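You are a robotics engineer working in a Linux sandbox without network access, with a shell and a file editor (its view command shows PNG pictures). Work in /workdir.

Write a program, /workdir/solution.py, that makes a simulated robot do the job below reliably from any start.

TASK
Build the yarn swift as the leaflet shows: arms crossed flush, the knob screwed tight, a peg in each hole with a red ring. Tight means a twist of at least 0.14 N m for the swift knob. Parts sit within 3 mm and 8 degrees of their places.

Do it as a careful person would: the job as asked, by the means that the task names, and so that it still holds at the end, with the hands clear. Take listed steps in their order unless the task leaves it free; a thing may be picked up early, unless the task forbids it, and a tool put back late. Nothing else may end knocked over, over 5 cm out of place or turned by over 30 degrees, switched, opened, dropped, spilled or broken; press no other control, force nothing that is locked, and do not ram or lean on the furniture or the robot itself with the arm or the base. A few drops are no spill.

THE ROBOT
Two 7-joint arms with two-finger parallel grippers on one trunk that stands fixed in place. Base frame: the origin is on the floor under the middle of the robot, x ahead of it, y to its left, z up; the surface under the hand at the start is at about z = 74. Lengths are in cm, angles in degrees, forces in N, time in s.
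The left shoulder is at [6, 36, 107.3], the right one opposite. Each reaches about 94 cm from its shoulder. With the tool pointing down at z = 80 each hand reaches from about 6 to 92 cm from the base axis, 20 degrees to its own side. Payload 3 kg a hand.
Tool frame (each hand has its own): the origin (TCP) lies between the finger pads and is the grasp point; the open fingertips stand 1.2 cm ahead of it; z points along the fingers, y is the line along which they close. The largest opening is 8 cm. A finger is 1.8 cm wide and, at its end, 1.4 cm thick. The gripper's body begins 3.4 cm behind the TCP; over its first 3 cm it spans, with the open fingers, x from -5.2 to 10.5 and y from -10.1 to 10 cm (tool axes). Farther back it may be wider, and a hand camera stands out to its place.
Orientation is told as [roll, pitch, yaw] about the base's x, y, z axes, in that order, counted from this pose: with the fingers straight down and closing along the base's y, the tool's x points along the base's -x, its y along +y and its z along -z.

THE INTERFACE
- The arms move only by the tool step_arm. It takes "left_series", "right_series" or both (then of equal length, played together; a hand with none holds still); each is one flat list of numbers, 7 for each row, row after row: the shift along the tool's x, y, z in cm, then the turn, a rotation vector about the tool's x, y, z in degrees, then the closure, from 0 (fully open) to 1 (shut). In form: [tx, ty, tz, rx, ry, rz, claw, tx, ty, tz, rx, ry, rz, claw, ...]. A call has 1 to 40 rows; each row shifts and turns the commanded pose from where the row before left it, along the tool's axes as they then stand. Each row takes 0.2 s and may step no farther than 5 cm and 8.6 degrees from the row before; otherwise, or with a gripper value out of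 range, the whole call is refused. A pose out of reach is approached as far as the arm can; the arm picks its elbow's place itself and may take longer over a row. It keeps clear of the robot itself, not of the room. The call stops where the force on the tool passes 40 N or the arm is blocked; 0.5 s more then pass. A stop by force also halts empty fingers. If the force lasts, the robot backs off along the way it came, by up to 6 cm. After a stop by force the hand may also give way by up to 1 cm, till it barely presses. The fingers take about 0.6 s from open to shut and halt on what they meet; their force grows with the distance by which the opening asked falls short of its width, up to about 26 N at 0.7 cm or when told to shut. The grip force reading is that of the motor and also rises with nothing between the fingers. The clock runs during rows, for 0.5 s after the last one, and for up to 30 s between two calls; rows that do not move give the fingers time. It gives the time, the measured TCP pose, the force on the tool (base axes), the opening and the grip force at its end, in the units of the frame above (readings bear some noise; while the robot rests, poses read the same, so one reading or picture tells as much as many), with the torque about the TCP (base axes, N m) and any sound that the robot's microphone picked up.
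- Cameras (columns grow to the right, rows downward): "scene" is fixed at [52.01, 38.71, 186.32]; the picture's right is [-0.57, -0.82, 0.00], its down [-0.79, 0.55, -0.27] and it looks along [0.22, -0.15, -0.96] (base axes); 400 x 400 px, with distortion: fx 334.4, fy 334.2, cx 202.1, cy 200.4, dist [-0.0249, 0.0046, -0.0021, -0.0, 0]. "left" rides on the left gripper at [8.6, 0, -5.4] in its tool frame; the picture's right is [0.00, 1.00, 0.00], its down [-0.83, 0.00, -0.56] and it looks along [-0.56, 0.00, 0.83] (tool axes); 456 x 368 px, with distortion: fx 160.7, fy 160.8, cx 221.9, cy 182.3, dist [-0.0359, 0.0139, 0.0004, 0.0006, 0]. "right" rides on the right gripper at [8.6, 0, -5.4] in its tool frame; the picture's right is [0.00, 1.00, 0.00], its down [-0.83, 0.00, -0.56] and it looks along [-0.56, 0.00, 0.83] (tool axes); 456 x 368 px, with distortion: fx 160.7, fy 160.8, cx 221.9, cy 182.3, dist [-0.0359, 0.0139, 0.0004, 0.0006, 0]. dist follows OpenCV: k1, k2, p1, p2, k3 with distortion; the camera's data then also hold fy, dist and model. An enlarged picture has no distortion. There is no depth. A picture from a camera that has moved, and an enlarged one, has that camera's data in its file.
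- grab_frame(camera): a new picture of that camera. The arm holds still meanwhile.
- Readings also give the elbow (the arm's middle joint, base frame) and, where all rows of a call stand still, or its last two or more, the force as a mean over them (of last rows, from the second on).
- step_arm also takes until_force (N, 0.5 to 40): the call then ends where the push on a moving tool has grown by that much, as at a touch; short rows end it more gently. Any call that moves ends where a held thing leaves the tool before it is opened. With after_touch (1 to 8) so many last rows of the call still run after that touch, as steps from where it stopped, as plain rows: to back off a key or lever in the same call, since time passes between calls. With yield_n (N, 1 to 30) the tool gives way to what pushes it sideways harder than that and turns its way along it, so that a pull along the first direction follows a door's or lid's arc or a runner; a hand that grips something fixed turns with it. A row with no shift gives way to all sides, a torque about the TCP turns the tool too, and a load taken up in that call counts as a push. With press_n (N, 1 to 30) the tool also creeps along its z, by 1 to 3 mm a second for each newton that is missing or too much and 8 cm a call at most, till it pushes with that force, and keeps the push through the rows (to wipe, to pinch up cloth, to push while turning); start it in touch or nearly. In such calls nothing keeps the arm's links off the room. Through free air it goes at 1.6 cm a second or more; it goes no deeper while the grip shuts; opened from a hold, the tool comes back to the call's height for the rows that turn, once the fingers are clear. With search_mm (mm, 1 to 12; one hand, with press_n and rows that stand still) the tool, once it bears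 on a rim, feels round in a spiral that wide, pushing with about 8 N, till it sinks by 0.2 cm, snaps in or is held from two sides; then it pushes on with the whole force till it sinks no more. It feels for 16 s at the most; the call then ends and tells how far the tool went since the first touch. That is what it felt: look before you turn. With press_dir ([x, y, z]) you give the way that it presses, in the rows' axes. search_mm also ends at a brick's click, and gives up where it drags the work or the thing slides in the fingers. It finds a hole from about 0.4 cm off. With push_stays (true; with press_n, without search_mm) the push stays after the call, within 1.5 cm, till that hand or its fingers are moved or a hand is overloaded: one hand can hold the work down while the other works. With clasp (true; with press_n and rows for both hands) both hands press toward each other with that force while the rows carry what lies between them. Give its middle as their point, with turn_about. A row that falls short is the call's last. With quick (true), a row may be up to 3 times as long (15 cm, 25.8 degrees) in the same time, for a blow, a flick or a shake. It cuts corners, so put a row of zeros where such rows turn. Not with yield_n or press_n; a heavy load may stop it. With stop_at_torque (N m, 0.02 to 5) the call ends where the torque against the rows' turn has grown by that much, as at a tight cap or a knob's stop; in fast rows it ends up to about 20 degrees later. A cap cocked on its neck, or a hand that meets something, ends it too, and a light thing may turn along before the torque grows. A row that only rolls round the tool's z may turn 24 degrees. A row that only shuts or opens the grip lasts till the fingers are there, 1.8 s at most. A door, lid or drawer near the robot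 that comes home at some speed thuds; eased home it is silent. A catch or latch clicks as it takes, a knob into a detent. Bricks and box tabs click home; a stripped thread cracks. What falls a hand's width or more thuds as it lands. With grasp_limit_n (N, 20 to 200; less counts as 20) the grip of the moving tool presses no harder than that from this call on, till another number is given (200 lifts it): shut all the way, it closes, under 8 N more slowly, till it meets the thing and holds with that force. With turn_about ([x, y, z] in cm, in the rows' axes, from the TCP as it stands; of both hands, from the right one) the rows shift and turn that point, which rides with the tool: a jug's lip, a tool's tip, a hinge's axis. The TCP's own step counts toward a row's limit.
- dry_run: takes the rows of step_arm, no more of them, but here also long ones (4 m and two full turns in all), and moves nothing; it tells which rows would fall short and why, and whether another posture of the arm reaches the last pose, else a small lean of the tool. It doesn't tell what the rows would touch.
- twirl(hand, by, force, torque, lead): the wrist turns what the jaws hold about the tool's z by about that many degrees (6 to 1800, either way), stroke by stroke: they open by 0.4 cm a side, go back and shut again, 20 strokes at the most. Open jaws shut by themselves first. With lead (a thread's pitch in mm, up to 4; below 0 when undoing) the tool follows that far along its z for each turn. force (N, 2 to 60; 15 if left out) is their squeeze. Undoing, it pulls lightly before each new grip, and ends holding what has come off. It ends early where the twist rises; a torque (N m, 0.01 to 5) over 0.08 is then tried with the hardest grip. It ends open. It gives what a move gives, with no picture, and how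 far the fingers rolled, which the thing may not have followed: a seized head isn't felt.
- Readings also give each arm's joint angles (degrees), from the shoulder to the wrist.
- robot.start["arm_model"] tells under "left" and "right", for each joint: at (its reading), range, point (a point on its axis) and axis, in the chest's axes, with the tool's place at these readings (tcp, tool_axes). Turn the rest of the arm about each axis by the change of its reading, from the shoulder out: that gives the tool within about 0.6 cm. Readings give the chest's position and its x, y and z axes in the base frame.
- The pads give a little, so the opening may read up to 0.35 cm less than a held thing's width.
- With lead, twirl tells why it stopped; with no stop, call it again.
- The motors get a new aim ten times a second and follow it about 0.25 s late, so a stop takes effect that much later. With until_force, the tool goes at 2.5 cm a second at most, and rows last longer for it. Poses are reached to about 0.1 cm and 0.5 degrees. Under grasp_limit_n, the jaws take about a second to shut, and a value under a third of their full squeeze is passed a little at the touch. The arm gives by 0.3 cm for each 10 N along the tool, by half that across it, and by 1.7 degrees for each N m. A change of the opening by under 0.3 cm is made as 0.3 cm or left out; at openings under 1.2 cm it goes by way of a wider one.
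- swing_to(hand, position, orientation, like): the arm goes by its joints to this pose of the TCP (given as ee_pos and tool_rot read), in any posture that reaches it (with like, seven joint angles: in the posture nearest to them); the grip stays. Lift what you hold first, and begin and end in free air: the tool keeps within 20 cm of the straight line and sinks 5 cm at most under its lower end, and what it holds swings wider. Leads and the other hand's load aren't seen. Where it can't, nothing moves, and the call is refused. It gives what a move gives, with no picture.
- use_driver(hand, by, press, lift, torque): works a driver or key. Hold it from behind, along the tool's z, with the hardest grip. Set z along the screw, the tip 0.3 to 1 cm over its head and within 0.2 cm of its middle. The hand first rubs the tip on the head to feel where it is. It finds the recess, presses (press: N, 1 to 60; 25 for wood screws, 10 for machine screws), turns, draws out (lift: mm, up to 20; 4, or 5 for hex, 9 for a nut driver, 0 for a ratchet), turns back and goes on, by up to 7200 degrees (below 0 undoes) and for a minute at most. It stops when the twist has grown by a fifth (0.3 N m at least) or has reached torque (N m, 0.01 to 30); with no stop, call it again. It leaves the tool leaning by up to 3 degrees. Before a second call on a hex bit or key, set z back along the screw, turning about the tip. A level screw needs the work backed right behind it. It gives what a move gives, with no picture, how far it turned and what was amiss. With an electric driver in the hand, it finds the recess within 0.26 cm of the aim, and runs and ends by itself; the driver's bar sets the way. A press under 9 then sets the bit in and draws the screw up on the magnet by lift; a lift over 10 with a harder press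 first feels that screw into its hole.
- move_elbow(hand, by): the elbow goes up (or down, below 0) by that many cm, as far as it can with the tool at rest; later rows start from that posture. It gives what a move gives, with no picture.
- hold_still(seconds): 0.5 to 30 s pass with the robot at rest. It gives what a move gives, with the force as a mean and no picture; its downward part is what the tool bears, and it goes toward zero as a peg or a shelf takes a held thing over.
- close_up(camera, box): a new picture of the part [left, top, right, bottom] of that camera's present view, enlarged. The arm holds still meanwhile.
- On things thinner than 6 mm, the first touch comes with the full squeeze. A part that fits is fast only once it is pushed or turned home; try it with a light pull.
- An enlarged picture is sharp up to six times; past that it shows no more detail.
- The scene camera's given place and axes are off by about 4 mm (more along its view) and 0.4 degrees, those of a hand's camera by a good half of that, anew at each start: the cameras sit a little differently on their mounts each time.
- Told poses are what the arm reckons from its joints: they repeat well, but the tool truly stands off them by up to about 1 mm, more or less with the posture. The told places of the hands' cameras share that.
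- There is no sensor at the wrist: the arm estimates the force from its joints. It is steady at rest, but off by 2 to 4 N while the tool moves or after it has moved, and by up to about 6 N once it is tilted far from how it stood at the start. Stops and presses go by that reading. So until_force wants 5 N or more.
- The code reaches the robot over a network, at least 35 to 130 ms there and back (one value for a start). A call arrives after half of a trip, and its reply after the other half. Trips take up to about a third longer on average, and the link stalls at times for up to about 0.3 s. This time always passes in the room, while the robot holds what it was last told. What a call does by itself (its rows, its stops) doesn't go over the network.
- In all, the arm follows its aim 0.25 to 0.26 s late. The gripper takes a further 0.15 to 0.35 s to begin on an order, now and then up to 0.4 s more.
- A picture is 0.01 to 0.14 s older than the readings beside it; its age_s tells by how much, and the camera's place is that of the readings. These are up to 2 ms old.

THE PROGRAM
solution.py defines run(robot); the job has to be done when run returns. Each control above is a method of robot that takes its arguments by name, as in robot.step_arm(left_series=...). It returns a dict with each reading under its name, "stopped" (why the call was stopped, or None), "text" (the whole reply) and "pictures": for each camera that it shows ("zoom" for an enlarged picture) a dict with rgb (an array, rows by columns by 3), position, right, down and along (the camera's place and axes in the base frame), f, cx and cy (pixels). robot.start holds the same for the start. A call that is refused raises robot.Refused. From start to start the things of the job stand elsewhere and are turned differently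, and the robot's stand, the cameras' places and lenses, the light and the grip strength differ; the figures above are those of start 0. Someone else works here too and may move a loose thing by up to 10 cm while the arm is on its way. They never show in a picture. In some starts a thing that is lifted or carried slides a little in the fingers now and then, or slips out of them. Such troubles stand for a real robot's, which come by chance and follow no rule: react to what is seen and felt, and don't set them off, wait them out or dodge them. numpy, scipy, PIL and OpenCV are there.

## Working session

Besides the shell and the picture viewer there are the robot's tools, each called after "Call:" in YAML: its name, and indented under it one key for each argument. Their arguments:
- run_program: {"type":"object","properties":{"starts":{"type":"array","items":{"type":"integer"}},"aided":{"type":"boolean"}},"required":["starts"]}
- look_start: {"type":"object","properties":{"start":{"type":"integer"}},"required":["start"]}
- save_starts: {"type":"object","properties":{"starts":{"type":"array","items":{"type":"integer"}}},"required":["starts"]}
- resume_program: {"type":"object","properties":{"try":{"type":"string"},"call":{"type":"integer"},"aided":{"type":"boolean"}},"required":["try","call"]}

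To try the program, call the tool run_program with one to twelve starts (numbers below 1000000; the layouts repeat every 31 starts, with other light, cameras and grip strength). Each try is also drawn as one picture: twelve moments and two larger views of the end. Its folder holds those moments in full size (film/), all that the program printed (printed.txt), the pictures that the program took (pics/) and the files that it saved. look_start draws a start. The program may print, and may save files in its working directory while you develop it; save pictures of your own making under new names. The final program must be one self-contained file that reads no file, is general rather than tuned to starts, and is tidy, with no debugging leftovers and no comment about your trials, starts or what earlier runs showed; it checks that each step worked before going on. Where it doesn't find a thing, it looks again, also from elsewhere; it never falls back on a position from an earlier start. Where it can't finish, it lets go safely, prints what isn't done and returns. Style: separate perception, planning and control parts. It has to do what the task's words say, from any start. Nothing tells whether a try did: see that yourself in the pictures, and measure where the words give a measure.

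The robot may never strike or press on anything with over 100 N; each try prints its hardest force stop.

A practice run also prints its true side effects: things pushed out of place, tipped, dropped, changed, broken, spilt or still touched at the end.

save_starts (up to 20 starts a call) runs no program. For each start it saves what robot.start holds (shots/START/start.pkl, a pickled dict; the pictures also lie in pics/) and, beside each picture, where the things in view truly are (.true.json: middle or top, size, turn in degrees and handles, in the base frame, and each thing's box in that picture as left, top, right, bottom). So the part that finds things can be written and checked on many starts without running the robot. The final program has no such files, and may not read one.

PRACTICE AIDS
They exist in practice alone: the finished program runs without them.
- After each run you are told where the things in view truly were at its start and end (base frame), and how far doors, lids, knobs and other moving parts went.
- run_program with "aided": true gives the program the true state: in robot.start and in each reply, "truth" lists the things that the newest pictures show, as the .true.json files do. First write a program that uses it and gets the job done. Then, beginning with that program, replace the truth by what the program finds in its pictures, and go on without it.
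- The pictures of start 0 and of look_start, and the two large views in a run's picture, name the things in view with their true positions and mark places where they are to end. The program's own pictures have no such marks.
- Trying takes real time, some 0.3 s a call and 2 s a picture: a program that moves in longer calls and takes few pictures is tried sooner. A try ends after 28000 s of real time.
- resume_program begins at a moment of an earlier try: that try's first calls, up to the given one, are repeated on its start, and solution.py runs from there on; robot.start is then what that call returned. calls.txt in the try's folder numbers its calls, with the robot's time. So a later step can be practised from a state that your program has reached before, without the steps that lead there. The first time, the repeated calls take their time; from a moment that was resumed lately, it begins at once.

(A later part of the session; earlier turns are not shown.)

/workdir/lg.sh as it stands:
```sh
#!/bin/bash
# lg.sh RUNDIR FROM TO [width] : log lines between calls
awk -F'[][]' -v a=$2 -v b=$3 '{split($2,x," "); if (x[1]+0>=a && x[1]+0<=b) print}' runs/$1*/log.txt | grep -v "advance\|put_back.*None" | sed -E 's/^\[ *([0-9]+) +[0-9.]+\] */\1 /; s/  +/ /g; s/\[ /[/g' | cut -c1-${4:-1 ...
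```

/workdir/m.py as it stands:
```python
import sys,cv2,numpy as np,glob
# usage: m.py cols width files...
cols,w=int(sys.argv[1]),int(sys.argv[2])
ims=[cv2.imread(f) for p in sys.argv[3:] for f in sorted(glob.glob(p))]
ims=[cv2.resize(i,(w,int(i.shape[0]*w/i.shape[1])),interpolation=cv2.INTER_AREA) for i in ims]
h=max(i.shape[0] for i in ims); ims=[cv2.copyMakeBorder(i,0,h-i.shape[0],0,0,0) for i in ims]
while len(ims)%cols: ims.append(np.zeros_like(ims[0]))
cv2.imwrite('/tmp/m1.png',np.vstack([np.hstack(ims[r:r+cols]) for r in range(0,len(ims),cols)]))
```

Call:
run_program:
  starts: [179,180,181,182,183,184,185,186,187,188,189,190]

```text
start 179: the program ran to its end; ended at 721 s after 684 calls; force stops 0; side effects: none; picture: runs/056_start179/film.png
truly, at the start (base frame, cm): swift foot middle [84.1, 12.6, 78.2], turned -158.0 degrees; bearing ring middle [65.2, -7.8, 74.5], turned -89.0 degrees; lower swift arm middle [77.5, 33.9, 75.0], turned -13.0 degrees; upper swift arm middle [82.4, 53.8, 75.0], turned -8.0 degrees; skein peg middle [81.0, -11.0, 79.9], turned -90.0 degrees; skein peg middle [81.0, -16.0, 79.9], turned -90.0 degrees; skein peg middle [81.0, -21.0, 79.9], turned -90.0 degrees; skein peg middle [81.0, -26.0, 79.9], turned -90.0 degrees; swift knob middle [77.8, -4.4, 75.3], turned 134.0 degrees
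truly, at the end (base frame, cm): swift foot middle [65.4, 3.9, 78.2], turned 140.0 degrees; lower swift arm middle [65.3, 3.9, 80.0], turned -110.0 degrees; upper swift arm middle [65.3, 3.9, 80.0], turned -20.0 degrees; skein peg middle [76.6, -0.2, 84.9], turned -37.0 degrees; skein peg middle [54.0, 8.0, 84.9], turned -80.0 degrees; skein peg middle [69.4, 15.1, 84.9], turned -125.0 degrees; skein peg middle [61.1, -7.4, 84.9], turned -71.0 degrees; swift knob middle [65.4, 3.9, 82.5], turned -39.0 degrees
684 The swift is built.

start 180: the program ran to its end; ended at 975 s after 805 calls; force stops 0; side effects: none; picture: runs/056_start180/film.png
truly, at the start (base frame, cm): swift foot middle [82.8, 32.6, 78.2], turned -38.0 degrees; bearing ring middle [89.3, 16.9, 74.5], turned -115.0 degrees; lower swift arm middle [76.0, 49.4, 75.0], turned 174.0 degrees; upper swift arm middle [78.3, 69.7, 75.0], turned -159.0 degrees; skein peg middle [76.0, -1.0, 79.9], turned -90.0 degrees; skein peg middle [76.0, -6.0, 79.9], turned -90.0 degrees; skein peg middle [76.0, -11.0, 79.9], turned -90.0 degrees; skein peg middle [76.0, -16.0, 79.9], turned -90.0 degrees; swift knob middle [66.5, -14.9, 75.3], turned 158.0 degrees
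truly, at the end (base frame, cm): swift foot middle [58.9, 8.1, 78.2], turned -97.0 degrees; lower swift arm middle [59.0, 8.1, 80.0], turned 75.0 degrees; upper swift arm middle [58.9, 8.1, 80.0], turned 165.0 degrees; skein peg middle [62.1, 19.7, 84.9], turned 120.0 degrees; skein peg middle [55.8, -3.5, 84.9], turned -151.0 degrees; skein peg middle [47.3, 11.2, 84.9], turned -60.0 degrees; skein peg middle [70.5, 4.9, 84.9], turned -35.0 degrees; swift knob middle [58.9, 8.1, 82.5], turned -5.0 degrees
97 setback: moved: ring
228 setback: the peg 4 slipped out of the fingers
805 The swift is built.

start 181: the program ran to its end; ended at 716 s after 668 calls; force stops 0; side effects: none; picture: runs/056_start181/film.png
truly, at the start (base frame, cm): swift foot middle [73.2, 7.3, 78.2], turned 28.0 degrees; bearing ring middle [83.6, -25.9, 74.5], turned 139.0 degrees; lower swift arm middle [81.4, 30.0, 75.0], turned 175.0 degrees; upper swift arm middle [81.1, 49.6, 75.0], turned -175.0 degrees; skein peg middle [76.0, -11.0, 79.9], turned -90.0 degrees; skein peg middle [76.0, -16.0, 79.9], turned -90.0 degrees; skein peg middle [76.0, -21.0, 79.9], turned -90.0 degrees; skein peg middle [76.0, -26.0, 79.9], turned -90.0 degrees; swift knob middle [62.2, -10.0, 75.3], turned -70.0 degrees
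truly, at the end (base frame, cm): swift foot middle [61.0, 3.8, 78.2], turned -6.0 degrees; lower swift arm middle [61.0, 3.8, 80.0], turned 80.0 degrees; upper swift arm middle [61.0, 3.8, 80.0], turned 170.0 degrees; skein peg middle [49.2, 5.8, 84.9], turned -55.0 degrees; skein peg middle [59.0, -8.1, 84.9], turned -122.0 degrees; skein peg middle [72.8, 1.6, 84.9], turned -57.0 degrees; skein peg middle [63.0, 15.6, 84.9], turned -109.0 degrees; swift knob middle [61.0, 3.8, 82.5], turned 77.0 degrees
668 The swift is built.

start 182: the program ran to its end; ended at 731 s after 685 calls; force stops 0; side effects: none; picture: runs/056_start182/film.png
truly, at the start (base frame, cm): swift foot middle [78.9, 11.5, 78.2], turned -49.0 degrees; bearing ring middle [63.6, -12.4, 74.5], turned 91.0 degrees; lower swift arm middle [72.1, 39.8, 75.0], turned 28.0 degrees; upper swift arm middle [81.2, 57.5, 75.0], turned 9.0 degrees; skein peg middle [76.0, -6.0, 79.9], turned -90.0 degrees; skein peg middle [76.0, -11.0, 79.9], turned -90.0 degrees; skein peg middle [76.0, -16.0, 79.9], turned -90.0 degrees; skein peg middle [76.0, -21.0, 79.9], turned -90.0 degrees; swift knob middle [60.1, 0.1, 75.3], turned -148.0 degrees
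truly, at the end (base frame, cm): swift foot middle [61.1, 11.8, 78.2], turned -133.0 degrees; lower swift arm middle [61.2, 11.7, 80.0], turned 174.0 degrees; upper swift arm middle [61.2, 11.7, 80.0], turned -95.0 degrees; skein peg middle [73.1, 10.5, 84.9], turned -155.0 degrees; skein peg middle [49.3, 13.0, 84.9], turned -51.0 degrees; skein peg middle [60.1, -0.2, 84.9], turned -140.0 degrees; skein peg middle [62.3, 23.7, 84.9], turned -111.0 degrees; swift knob middle [61.1, 11.8, 82.5], turned -84.0 degrees
685 The swift is built.

start 183: the program ran to its end; ended at 652 s after 585 calls; force stops 0; side effects: none; picture: runs/056_start183/film.png
truly, at the start (base frame, cm): swift foot middle [71.4, 21.0, 78.2], turned -89.0 degrees; bearing ring middle [86.0, 20.3, 74.5], turned -23.0 degrees; lower swift arm middle [78.3, 41.6, 75.0], turned 14.0 degrees; upper swift arm middle [78.4, 57.7, 75.0], turned 5.0 degrees; skein peg middle [76.0, -6.0, 79.9], turned -90.0 degrees; skein peg middle [76.0, -11.0, 79.9], turned -90.0 degrees; skein peg middle [76.0, -16.0, 79.9], turned -90.0 degrees; skein peg middle [76.0, -21.0, 79.9], turned -90.0 degrees; swift knob middle [75.1, -31.4, 75.3], turned 37.0 degrees
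truly, at the end (base frame, cm): swift foot middle [59.1, 6.8, 78.2], turned -144.0 degrees; lower swift arm middle [59.1, 6.8, 80.0], turned -111.0 degrees; upper swift arm middle [59.1, 6.8, 80.0], turned -21.0 degrees; skein peg middle [70.3, 2.5, 84.9], turned -43.0 degrees; skein peg middle [47.9, 11.1, 84.9], turned -77.0 degrees; skein peg middle [54.8, -4.4, 84.9], turned -151.0 degrees; skein peg middle [63.4, 18.0, 84.9], turned -126.0 degrees; swift knob middle [59.1, 6.8, 82.5], turned 165.0 degrees
24 setback: moved: foot
585 The swift is built.

start 184: the program ran to its end; ended at 828 s after 711 calls; force stops 0; side effects: none; picture: runs/056_start184/film.png
truly, at the start (base frame, cm): swift foot middle [78.9, 23.5, 78.2], turned -179.0 degrees; bearing ring middle [77.6, 8.1, 74.5], turned -48.0 degrees; lower swift arm middle [75.9, 39.4, 75.0], turned -172.0 degrees; upper swift arm middle [80.2, 58.0, 75.0], turned 153.0 degrees; skein peg middle [76.0, -1.0, 79.9], turned -90.0 degrees; skein peg middle [76.0, -6.0, 79.9], turned -90.0 degrees; skein peg middle [76.0, -11.0, 79.9], turned -90.0 degrees; skein peg middle [76.0, -16.0, 79.9], turned -90.0 degrees; swift knob middle [86.1, -4.2, 75.3], turned -14.0 degrees
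truly, at the end (base frame, cm): swift foot middle [59.2, 9.1, 78.2], turned 101.0 degrees; lower swift arm middle [59.1, 9.1, 80.0], turned 75.0 degrees; upper swift arm middle [59.1, 9.1, 80.0], turned 164.0 degrees; skein peg middle [62.3, 20.7, 84.9], turned -86.0 degrees; skein peg middle [56.0, -2.5, 84.9], turned -160.0 degrees; skein peg middle [47.6, 12.4, 84.9], turned -59.0 degrees; skein peg middle [70.7, 5.8, 84.9], turned -38.0 degrees; swift knob middle [59.2, 9.1, 82.5], turned -31.0 degrees
711 The swift is built.

start 185: the program ran to its end; ended at 633 s after 631 calls; force stops 0; side effects: none; picture: runs/056_start185/film.png
truly, at the start (base frame, cm): swift foot middle [81.5, 10.8, 78.2], turned 16.0 degrees; bearing ring middle [59.1, -27.5, 74.5], turned 58.0 degrees; lower swift arm middle [74.0, 26.1, 75.0], turned -4.0 degrees; upper swift arm middle [77.6, 44.9, 75.0], turned -29.0 degrees; skein peg middle [76.0, -21.0, 79.9], turned -90.0 degrees; skein peg middle [76.0, -26.0, 79.9], turned -90.0 degrees; skein peg middle [76.0, -31.0, 79.9], turned -90.0 degrees; skein peg middle [76.0, -36.0, 79.9], turned -90.0 degrees; swift knob middle [64.7, -12.0, 75.3], turned 22.0 degrees
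truly, at the end (base frame, cm): swift foot middle [63.2, 0.8, 78.2], turned -20.0 degrees; lower swift arm middle [63.2, 0.8, 80.0], turned -98.0 degrees; upper swift arm middle [63.2, 0.8, 80.0], turned -8.0 degrees; skein peg middle [61.6, -11.1, 84.9], turned -146.0 degrees; skein peg middle [64.8, 12.6, 84.9], turned -143.0 degrees; skein peg middle [75.1, -0.9, 84.9], turned -12.0 degrees; skein peg middle [51.2, 2.4, 84.9], turned 37.0 degrees; swift knob middle [63.2, 0.8, 82.5], turned 152.0 degrees
631 The swift is built.

start 186: the program ran to its end; ended at 2889 s after 2093 calls; force stops 0; side effects: swift peg1 on the floor; swift peg3 on the floor; picture: runs/056_start186/film.png
truly, at the start (base frame, cm): swift foot middle [84.1, 28.0, 78.2], turned 170.0 degrees; bearing ring middle [69.9, -0.6, 74.5], turned -138.0 degrees; lower swift arm middle [77.0, 47.2, 75.0], turned -1.0 degrees; upper swift arm middle [83.6, 64.1, 75.0], turned 175.0 degrees; skein peg middle [81.0, -6.0, 79.9], turned -90.0 degrees; skein peg middle [81.0, -11.0, 79.9], turned -90.0 degrees; skein peg middle [81.0, -16.0, 79.9], turned -90.0 degrees; skein peg middle [81.0, -21.0, 79.9], turned -90.0 degrees; swift knob middle [78.1, 9.3, 75.3], turned -29.0 degrees
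truly, at the end (base frame, cm): swift foot middle [64.6, 10.9, 78.2], turned 84.0 degrees; lower swift arm middle [64.5, 10.9, 80.0], turned -95.0 degrees; upper swift arm middle [64.5, 10.9, 80.0], turned 177.0 degrees; skein peg middle [65.5, 22.9, 84.9], turned -138.0 degrees; skein peg middle [62.6, -37.7, 0.8], turned 17.0 degrees; skein peg middle [63.6, -1.1, 84.9], turned -94.0 degrees; skein peg middle [49.2, 31.9, 0.8], turned 156.0 degrees; swift knob middle [64.6, 10.9, 82.5], turned -117.0 degrees
958 not found: peg 3, peg 4
996 setback: the peg 2 isn't where it was last seen
1427 not found: peg 3
1682 setback: no hand can get at the peg 4
1825 setback: the peg 2 isn't where it was last seen
1848 setback: no hand can get at the peg 3
1957 setback: the peg 3 isn't at hand
1980 setback: no hand can get at the peg 4
2002 setback: no hand can get at the peg 3
2024 setback: the peg 3 isn't at hand
2046 setback: no hand can get at the peg 4
2068 setback: no hand can get at the peg 3
2091 setback: the peg 3 isn't at hand
2093 Not done: peg 3 isn't in a red hole; peg 4 isn't in a red hole

start 187: the program ran to its end; ended at 683 s after 600 calls; force stops 0; side effects: none; picture: runs/056_start187/film.png
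truly, at the start (base frame, cm): swift foot middle [73.7, 0.2, 78.2], turned -157.0 degrees; bearing ring middle [84.0, -16.6, 74.5], turned -115.0 degrees; lower swift arm middle [83.1, 28.7, 75.0], turned -23.0 degrees; upper swift arm middle [79.5, 45.5, 75.0], turned 15.0 degrees; skein peg middle [76.0, -21.0, 79.9], turned -90.0 degrees; skein peg middle [76.0, -26.0, 79.9], turned -90.0 degrees; skein peg middle [76.0, -31.0, 79.9], turned -90.0 degrees; skein peg middle [76.0, -36.0, 79.9], turned -90.0 degrees; swift knob middle [64.1, -22.3, 75.3], turned 120.0 degrees
truly, at the end (base frame, cm): swift foot middle [63.0, 1.1, 78.2], turned 146.0 degrees; lower swift arm middle [63.0, 1.2, 80.0], turned -128.0 degrees; upper swift arm middle [63.0, 1.2, 80.0], turned -38.0 degrees; skein peg middle [53.6, 8.7, 84.9], turned -83.0 degrees; skein peg middle [72.4, -6.3, 84.9], turned -83.0 degrees; skein peg middle [55.7, -8.3, 84.9], turned -173.0 degrees; skein peg middle [70.4, 10.7, 84.9], turned -128.0 degrees; swift knob middle [63.0, 1.1, 82.5], turned -120.0 degrees
182 setback: the upper arm slipped out of the fingers
600 The swift is built.

start 188: the program ran to its end; ended at 661 s after 578 calls; force stops 0; side effects: none; picture: runs/056_start188/film.png
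truly, at the start (base frame, cm): swift foot middle [70.0, 9.6, 78.2], turned -157.0 degrees; bearing ring middle [64.1, -31.2, 74.5], turned -59.0 degrees; lower swift arm middle [79.6, 29.5, 75.0], turned -5.0 degrees; upper swift arm middle [81.5, 38.2, 75.0], turned -8.0 degrees; skein peg middle [76.0, -21.0, 79.9], turned -90.0 degrees; skein peg middle [76.0, -26.0, 79.9], turned -90.0 degrees; skein peg middle [76.0, -31.0, 79.9], turned -90.0 degrees; skein peg middle [76.0, -36.0, 79.9], turned -90.0 degrees; swift knob middle [63.9, -18.6, 75.3], turned 171.0 degrees
truly, at the end (base frame, cm): swift foot middle [61.2, 5.6, 78.2], turned 128.0 degrees; lower swift arm middle [61.1, 5.6, 80.0], turned -98.0 degrees; upper swift arm middle [61.1, 5.6, 80.0], turned -9.0 degrees; skein peg middle [49.2, 7.5, 84.9], turned -56.0 degrees; skein peg middle [72.9, 3.6, 84.9], turned -60.0 degrees; skein peg middle [59.4, -6.3, 84.9], turned -146.0 degrees; skein peg middle [62.8, 17.5, 84.9], turned -97.0 degrees; swift knob middle [61.2, 5.6, 82.5], turned -90.0 degrees
578 The swift is built.

start 189: the program ran to its end; ended at 636 s after 612 calls; force stops 0; side effects: none; picture: runs/056_start189/film.png
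truly, at the start (base frame, cm): swift foot middle [76.6, 20.9, 78.2], turned 26.0 degrees; bearing ring middle [72.4, -4.3, 74.5], turned -37.0 degrees; lower swift arm middle [77.1, 38.7, 75.0], turned -4.0 degrees; upper swift arm middle [81.3, 59.3, 75.0], turned -141.0 degrees; skein peg middle [81.0, -11.0, 79.9], turned -90.0 degrees; skein peg middle [81.0, -16.0, 79.9], turned -90.0 degrees; skein peg middle [81.0, -21.0, 79.9], turned -90.0 degrees; skein peg middle [81.0, -26.0, 79.9], turned -90.0 degrees; swift knob middle [71.0, -15.8, 75.3], turned 123.0 degrees
truly, at the end (base frame, cm): swift foot middle [65.8, 6.6, 78.2], turned -55.0 degrees; lower swift arm middle [65.8, 6.6, 80.0], turned 167.0 degrees; upper swift arm middle [65.8, 6.6, 80.0], turned 78.0 degrees; skein peg middle [68.3, 18.3, 84.9], turned -118.0 degrees; skein peg middle [54.1, 9.2, 84.9], turned -58.0 degrees; skein peg middle [63.3, -5.2, 84.9], turned -129.0 degrees; skein peg middle [77.5, 4.0, 84.9], turned -58.0 degrees; swift knob middle [65.8, 6.6, 82.5], turned -159.0 degrees
612 The swift is built.

start 190: the program ran to its end; ended at 777 s after 649 calls; force stops 0; side effects: none; picture: runs/056_start190/film.png
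truly, at the start (base frame, cm): swift foot middle [74.1, 10.9, 78.2], turned -155.0 degrees; bearing ring middle [83.6, -5.4, 74.5], turned -36.0 degrees; lower swift arm middle [75.3, 34.3, 75.0], turned 176.0 degrees; upper swift arm middle [83.9, 48.4, 75.0], turned 165.0 degrees; skein peg middle [76.0, -6.0, 79.9], turned -90.0 degrees; skein peg middle [76.0, -11.0, 79.9], turned -90.0 degrees; skein peg middle [76.0, -16.0, 79.9], turned -90.0 degrees; skein peg middle [76.0, -21.0, 79.9], turned -90.0 degrees; swift knob middle [64.4, -24.8, 75.3], turned -157.0 degrees
truly, at the end (base frame, cm): swift foot middle [59.4, 7.3, 78.2], turned 165.0 degrees; lower swift arm middle [59.3, 7.3, 80.0], turned 76.0 degrees; upper swift arm middle [59.3, 7.3, 80.0], turned 166.0 degrees; skein peg middle [71.0, 4.5, 84.9], turned -44.0 degrees; skein peg middle [47.7, 10.1, 84.9], turned -61.0 degrees; skein peg middle [62.2, 18.9, 84.9], turned -119.0 degrees; skein peg middle [56.4, -4.4, 84.9], turned -149.0 degrees; swift knob middle [59.4, 7.3, 82.5], turned -1.0 degrees
130 setback: the ring isn't where it was last seen
649 The swift is built.
```

```bash
cd /workdir; grep -h "leave_peg gap" runs/056_*/log.txt | awk '{printf "%s/%s/%s ", $(NF-4), $(NF-2), $NF}'; echo; grep -c "depth_in_hole" runs/056_*/log.txt | cut -d_ -f2- | tr '\n' ' ' | sed 's/start//g; s/\/log.txt//g'; echo; grep -h "SOUND" runs/056_*/log.txt | wc -l; grep -n "SOUND" runs/056_start186/log.txt | head -3; c=$(grep -m1 SOUND runs/056_start186/log.txt | cut -c2-5); ./lg.sh 056_start186 $((c-75)) $((c+3)) 140 | grep -v "held\|read_rings\|square_up" | tail -22
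```

```text
-0.03/0.29/1 -0.02/-0.15/5 -0.02/-0.02/0 -0.03/-0.01/17 0.06/0.13/49 -0.04/-0.02/1 0.03/0.06/0 0.01/0.01/0 -0.00/-0.07/0 -0.05/0.01/1 0.00/-0.07/0 0.01/-0.04/0 -0.03/-0.00/0 -0.02/0.12/1 0.04/0.07/11 -0.02/-0.14/1 -0.07/-0.08/17 0.03/0.04/1 0.04/0.01/1 -0.03/-0.01/0 0.01/0.06/4 0.02/0.13/8 0.01/-0.12/1 0.01/0.00/1 -0.03/-0.05/1 -0.00/0.01/4 -0.02/-0.01/0 -0.05/-0.06/0 0.00/0.15/1 0.01/-0.04/0 -0.06/-0.02/0 -0.00/0.13/21 0.02/0.19/5 -0.03/-0.07/21 -0.06/-0.05/1 -0.02/0.01/0 0.01/-0.09/1 -0.02/-0.07/0 -0.03/0.01/0 0.04/0.11/12 -0.01/0.16/1 0.03/-0.01/0 -0.01/0.03/1 -0.03/0.01/1 -0.03/-0.06/0 0.00/0.10/16 -0.03/-0.11/1 -0.04/-0.06/21 -0.02/0.04/0 0.02/0.06/0 -0.01/-0.09/1 -0.01/0.05/0 0.06/0.10/0 
179:4 180:4 181:6 182:5 183:4 184:4 185:7 186:7 187:4 188:4 189:5 190:4 
2
192:[ 630  704.0]    SOUND heard: thud, thud, thud
195:[ 633  705.8]    SOUND heard: thud
563 f067 r upper arm sup 0.93 n718 [64.4 10.99 78.97] y-3.4 l0.4 d [-0.03 -0.02 0.01] [0.15 -0.05 -0.07]
568 f068 r upper arm sup 0.91 n631 [64.41 10.97 79. ] y-3.5 l0.5 d [0.02 -0.02 0.02] [0.03 -0.06 -0.05]
568 -> depth_in_hole right r12.0 out.y +1.0 | aimed x 0.01 y -0.00 z -0.42 | seen x -0.00 y 0.01 | dlean 0.1 dyaw -0.0 0.43
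575 f069 r peg 3 sup 0.86 n374 [52.41 11.76 79.24] y87.5 l0.7 d [0.06 -0.01 -0.17] [-0.16 0.68 -0. ]
575 -> leave_peg gap 0.02 seen 0.19 tilt 5
575 handle peg 4
575 reach_for peg 4
582 f070 l peg 4 sup 0.93 n451 [81.15 -6.03 74.51] y0.0 l0.0 d [0.54 -0.38 0.01] [0. 0. 0.]
591 f071 l peg 4 sup 0.90 n341 [81.2 -6.01 74.49] y0.0 l0.0 d [0.05 0.02 -0.02] [0. 0. 0.]
593 -> reach_for left open 3.4 cost 7.4 tool [81.2, -6.02, 82.98] [0.1, -20.0, -29.1]
594 -> close width 1.30
595 plant left:peg 4
602 f073 l upper arm sup 0.92 n822 [64.65 10.87 79.05] y-3.8 l0.2 d [0.26 -0.1 0.08] [-0.36 0.51 -0.37]
609 f075 l upper arm sup 0.95 n654 [64.65 10.88 79.04] y-3.9 l0.4 d [0.01 0.01 -0.01] [-0.14 0.07 -0.12]
614 f076 l upper arm sup 0.95 n580 [64.65 10.87 79.09] y-3.4 l2.2 d [-0. -0. 0.05] [-0.05 1.92 0.47]
614 -> depth_in_hole left r12.0 out.y +1.0 | aimed x 0.18 y 0.06 z -0.40 | seen x -0.03 y 0.00 | dlean 1.9 dyaw 0.5 0.04
620 f078 l upper arm sup 0.94 n686 [64.7 10.87 79.05] y-3.5 l0.3 d [0.05 0. 0.01] [0.05 -0.03 0.36]
627 f080 l upper arm sup 0.95 n655 [64.69 10.84 79.05] y-3.6 l0.4 d [-0.01 -0.03 -0.01] [-0.03 0.03 -0.02]
630 SOUND heard: thud, thud, thud
632 f081 l upper arm sup 0.74 n545 [64.69 10.91 79.05] y-4.1 l1.0 d [-0.01 0.07 0.01] [0.3 -1.28 -0.53]
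632 -> depth_in_hole left r12.0 out.y +1.0 | aimed x 0.19 y -0.08 z -0.48 | seen x 0.34 y -0.03 | dlean 1.3 dyaw -0.5 0.75
633 SOUND heard: thud
```

```bash
cd /workdir && for r in 181 182 185 186 189; do echo == $r; grep -h "depth_in_hole\|leave_peg gap" runs/056_start$r/log.txt | sed -E 's/^\[ *([0-9]+) +[0-9.]+\] +-> /\1 /; s/depth_in_hole //; s/r12.0 //; s/leave_peg/  L/' | awk '{ if ($2!="L" && $NF<0.33) {print; m=1} else if (m) {print; if ($2=="L") m=0} }'; done; grep -h "held peg" runs/056_*/log.txt | awk '{for(i=1;i<=NF;i++) if($i=="sup") print $(i+1)}' | sort | uniq -c | awk '{printf "%s:%s ", $2,$1}'
```

```text
== 181
474 right out.y +1.0 | aimed x 0.01 y 0.05 z -0.39 | seen x 0.02 y 0.02 | dlean 0.7 dyaw -0.0 0.25
493 right out.y +1.0 | aimed x -0.13 y -0.04 z -0.36 | seen x -0.05 y -0.05 | dlean 0.1 dyaw -0.4 0.35
500   L gap -0.05 seen 0.01 tilt 1
585 right out.y -1.0 | aimed x -0.03 y -0.05 z -0.45 | seen x -0.01 y -0.02 | dlean 0.6 dyaw 0.1 0.29
603 right out.y -1.0 | aimed x -0.10 y 0.00 z -0.44 | seen x -0.05 y -0.03 | dlean 0.0 dyaw 0.1 0.44
610   L gap 0.01 seen -0.04 tilt 0
== 182
559 left out.y +1.0 | aimed x 0.08 y 0.02 z -0.36 | seen x -0.00 y 0.02 | dlean 1.1 dyaw 0.0 0.15
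576 left out.y +1.0 | aimed x -0.07 y -0.02 z -0.42 | seen x 0.03 y -0.03 | dlean 0.0 dyaw -0.5 0.44
583   L gap 0.04 seen 0.07 tilt 11
== 185
530 right out.y +1.0 | aimed x -0.01 y -0.02 z -0.48 | seen x 0.01 y -0.04 | dlean 1.6 dyaw 0.1 0.16
547 right out.y +1.0 | aimed x -0.20 y -0.06 z -0.46 | seen x -0.22 y -0.09 | dlean 2.6 dyaw 0.0 -0.00
565 right out.y +1.0 | aimed x 0.04 y 0.05 z -0.47 | seen x -0.02 y 0.03 | dlean 0.0 dyaw 0.2 0.47
572   L gap 0.00 seen 0.15 tilt 1
== 186
614 left out.y +1.0 | aimed x 0.18 y 0.06 z -0.40 | seen x -0.03 y 0.00 | dlean 1.9 dyaw 0.5 0.04
632 left out.y +1.0 | aimed x 0.19 y -0.08 z -0.48 | seen x 0.34 y -0.03 | dlean 1.3 dyaw -0.5 0.75
639   L gap -0.03 seen -0.07 tilt 21
== 189
529 right out.y -1.0 | aimed x -0.04 y -0.06 z -0.44 | seen x -0.01 y -0.08 | dlean 1.2 dyaw -0.0 0.23
546 right out.y -1.0 | aimed x -0.09 y -0.02 z -0.43 | seen x 0.02 y -0.02 | dlean 0.1 dyaw 0.6 0.40
553   L gap -0.03 seen -0.11 tilt 1
0.71:1 0.75:3 0.76:4 0.77:3 0.78:1 0.79:2 0.80:8 0.81:5 0.82:4 0.83:2 0.84:7 0.85:6 0.86:8 0.87:5 0.88:9 0.89:14 0.90:22 0.91:18 0.92:14 0.93:7 0.94:9 0.95:3 0.96:2 1.00:1 
```

```bash
cd /workdir && ./lg.sh 056_start186 595 616 150 | grep "held\|arm"; echo; ./lg.sh 056_start185 1 700 150 | grep -B7 "depth_in_hole.* 0\.[012][0-9]$" | grep "held\|depth" | head -12; python3 m.py 1 1400 runs/056_start186/f074.jpg runs/056_start186/f076.jpg
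```

```text
601 f072 l held peg 4 sup 0.94 n330 [76.56 10.37 84.01] y-93.4 l0.5 d [-0.12 0.11 0.08] [-0.2 0.59 -0. ]
602 f073 l upper arm sup 0.92 n822 [64.65 10.87 79.05] y-3.8 l0.2 d [0.26 -0.1 0.08] [-0.36 0.51 -0.37]
608 f074 l held peg 4 sup 0.93 n330 [76.75 10.19 81.52] y-93.5 l0.4 d [-0.08 0.13 -0.04] [0.15 0.1 0. ]
609 f075 l upper arm sup 0.95 n654 [64.65 10.88 79.04] y-3.9 l0.4 d [0.01 0.01 -0.01] [-0.14 0.07 -0.12]
614 f076 l upper arm sup 0.95 n580 [64.65 10.87 79.09] y-3.4 l2.2 d [-0. -0. 0.05] [-0.05 1.92 0.47]

517 f063 r held peg 1 sup 0.89 n336 [51.31 2.43 84.09] y81.7 l0.5 d [-0.02 -0.02 -0.01] [-0.11 0.71 0. ]
524 f065 r held peg 1 sup 0.90 n334 [51.31 2.4 81.56] y81.7 l0.1 d [-0.05 -0.03 -0.02] [-0.03 0.03 -0. ]
530 -> depth_in_hole right r12.0 out.y +1.0 | aimed x -0.01 y -0.02 z -0.48 | seen x 0.01 y -0.04 | dlean 1.6 dyaw 0.1 0.16
```

View /tmp/m1.png

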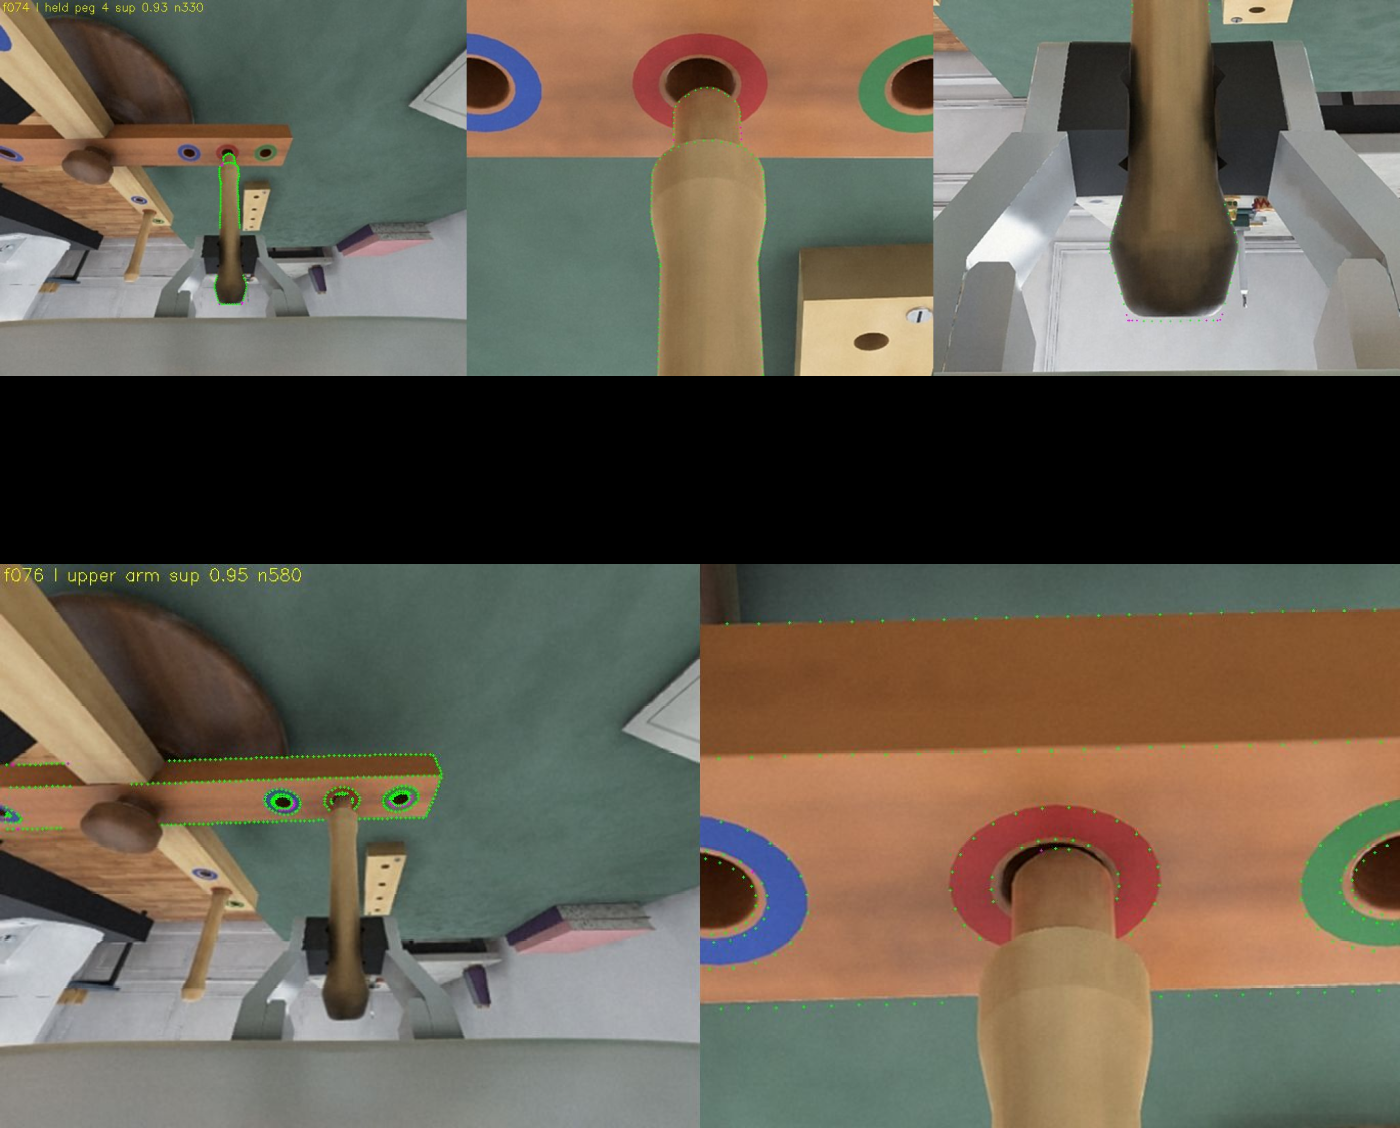

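```bash
cd /workdir; cp -r src src_v5; wc -l src/*; grep -n "def \|^class " src/40_job.py | head -120
```

```text
   124 src/00_base.py
   258 src/11_fit.py
   124 src/12_parts.py
   220 src/13_survey.py
   239 src/14_observer.py
   763 src/20_plan.py
   158 src/30_control.py
   606 src/40_job.py
  2492 total
23:class Job:
26:    def __init__(self, robot):
36:    def run(self):
50:    def attempt(self, action):
60:    def advance(self):
92:    def handle(self, name, ways):
112:    def make_room(self):
131:    def travel(self, hand, goal):
140:    def park(self, hand):
146:    def ready(self, name):
159:    def look(self, hand):
164:    def survey_rounds(self):
179:    def look_around(self):
192:    def views_of(self, position, height, count):
199:    def examine(self, name, hint):
208:    def calibrate(self, hand):
225:    def inspect(self, name=None):
250:    def reach_for(self, name, purpose):
252:        def planned(hands):
281:    def clasp(self, hand, name):
287:    def fetch(self, name, purpose):
297:    def release(self, hand, pose):
303:    def withdraw(hand, opening):
309:    def set_down(self, hand, position):
313:    def set_aside(self, hand):
318:    def lay_at(self, hand, pose):
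334:    def put_back(self, hand):
348:    def let_go(self, hand):
358:    def slide(self, slide):
370:    def rake_out(self, name):
387:    def push(self, hand, name, exits):
409:    def thread_on(self, hand):
435:    def lower_onto(self, hand, seat, search):
456:    def start_thread(self, hand, seat):
473:    def screw_down(self):
498:    def regrip_knob(self, hand):
520:    def tighten(hand, idle, twists):
525:        def tight():
540:    def fill_hole(self):
548:    def plant(self, hand):
574:    def rack_peg(self, hand):
596:    def leave_peg(self, hand, seat):
605:def run(robot):
```

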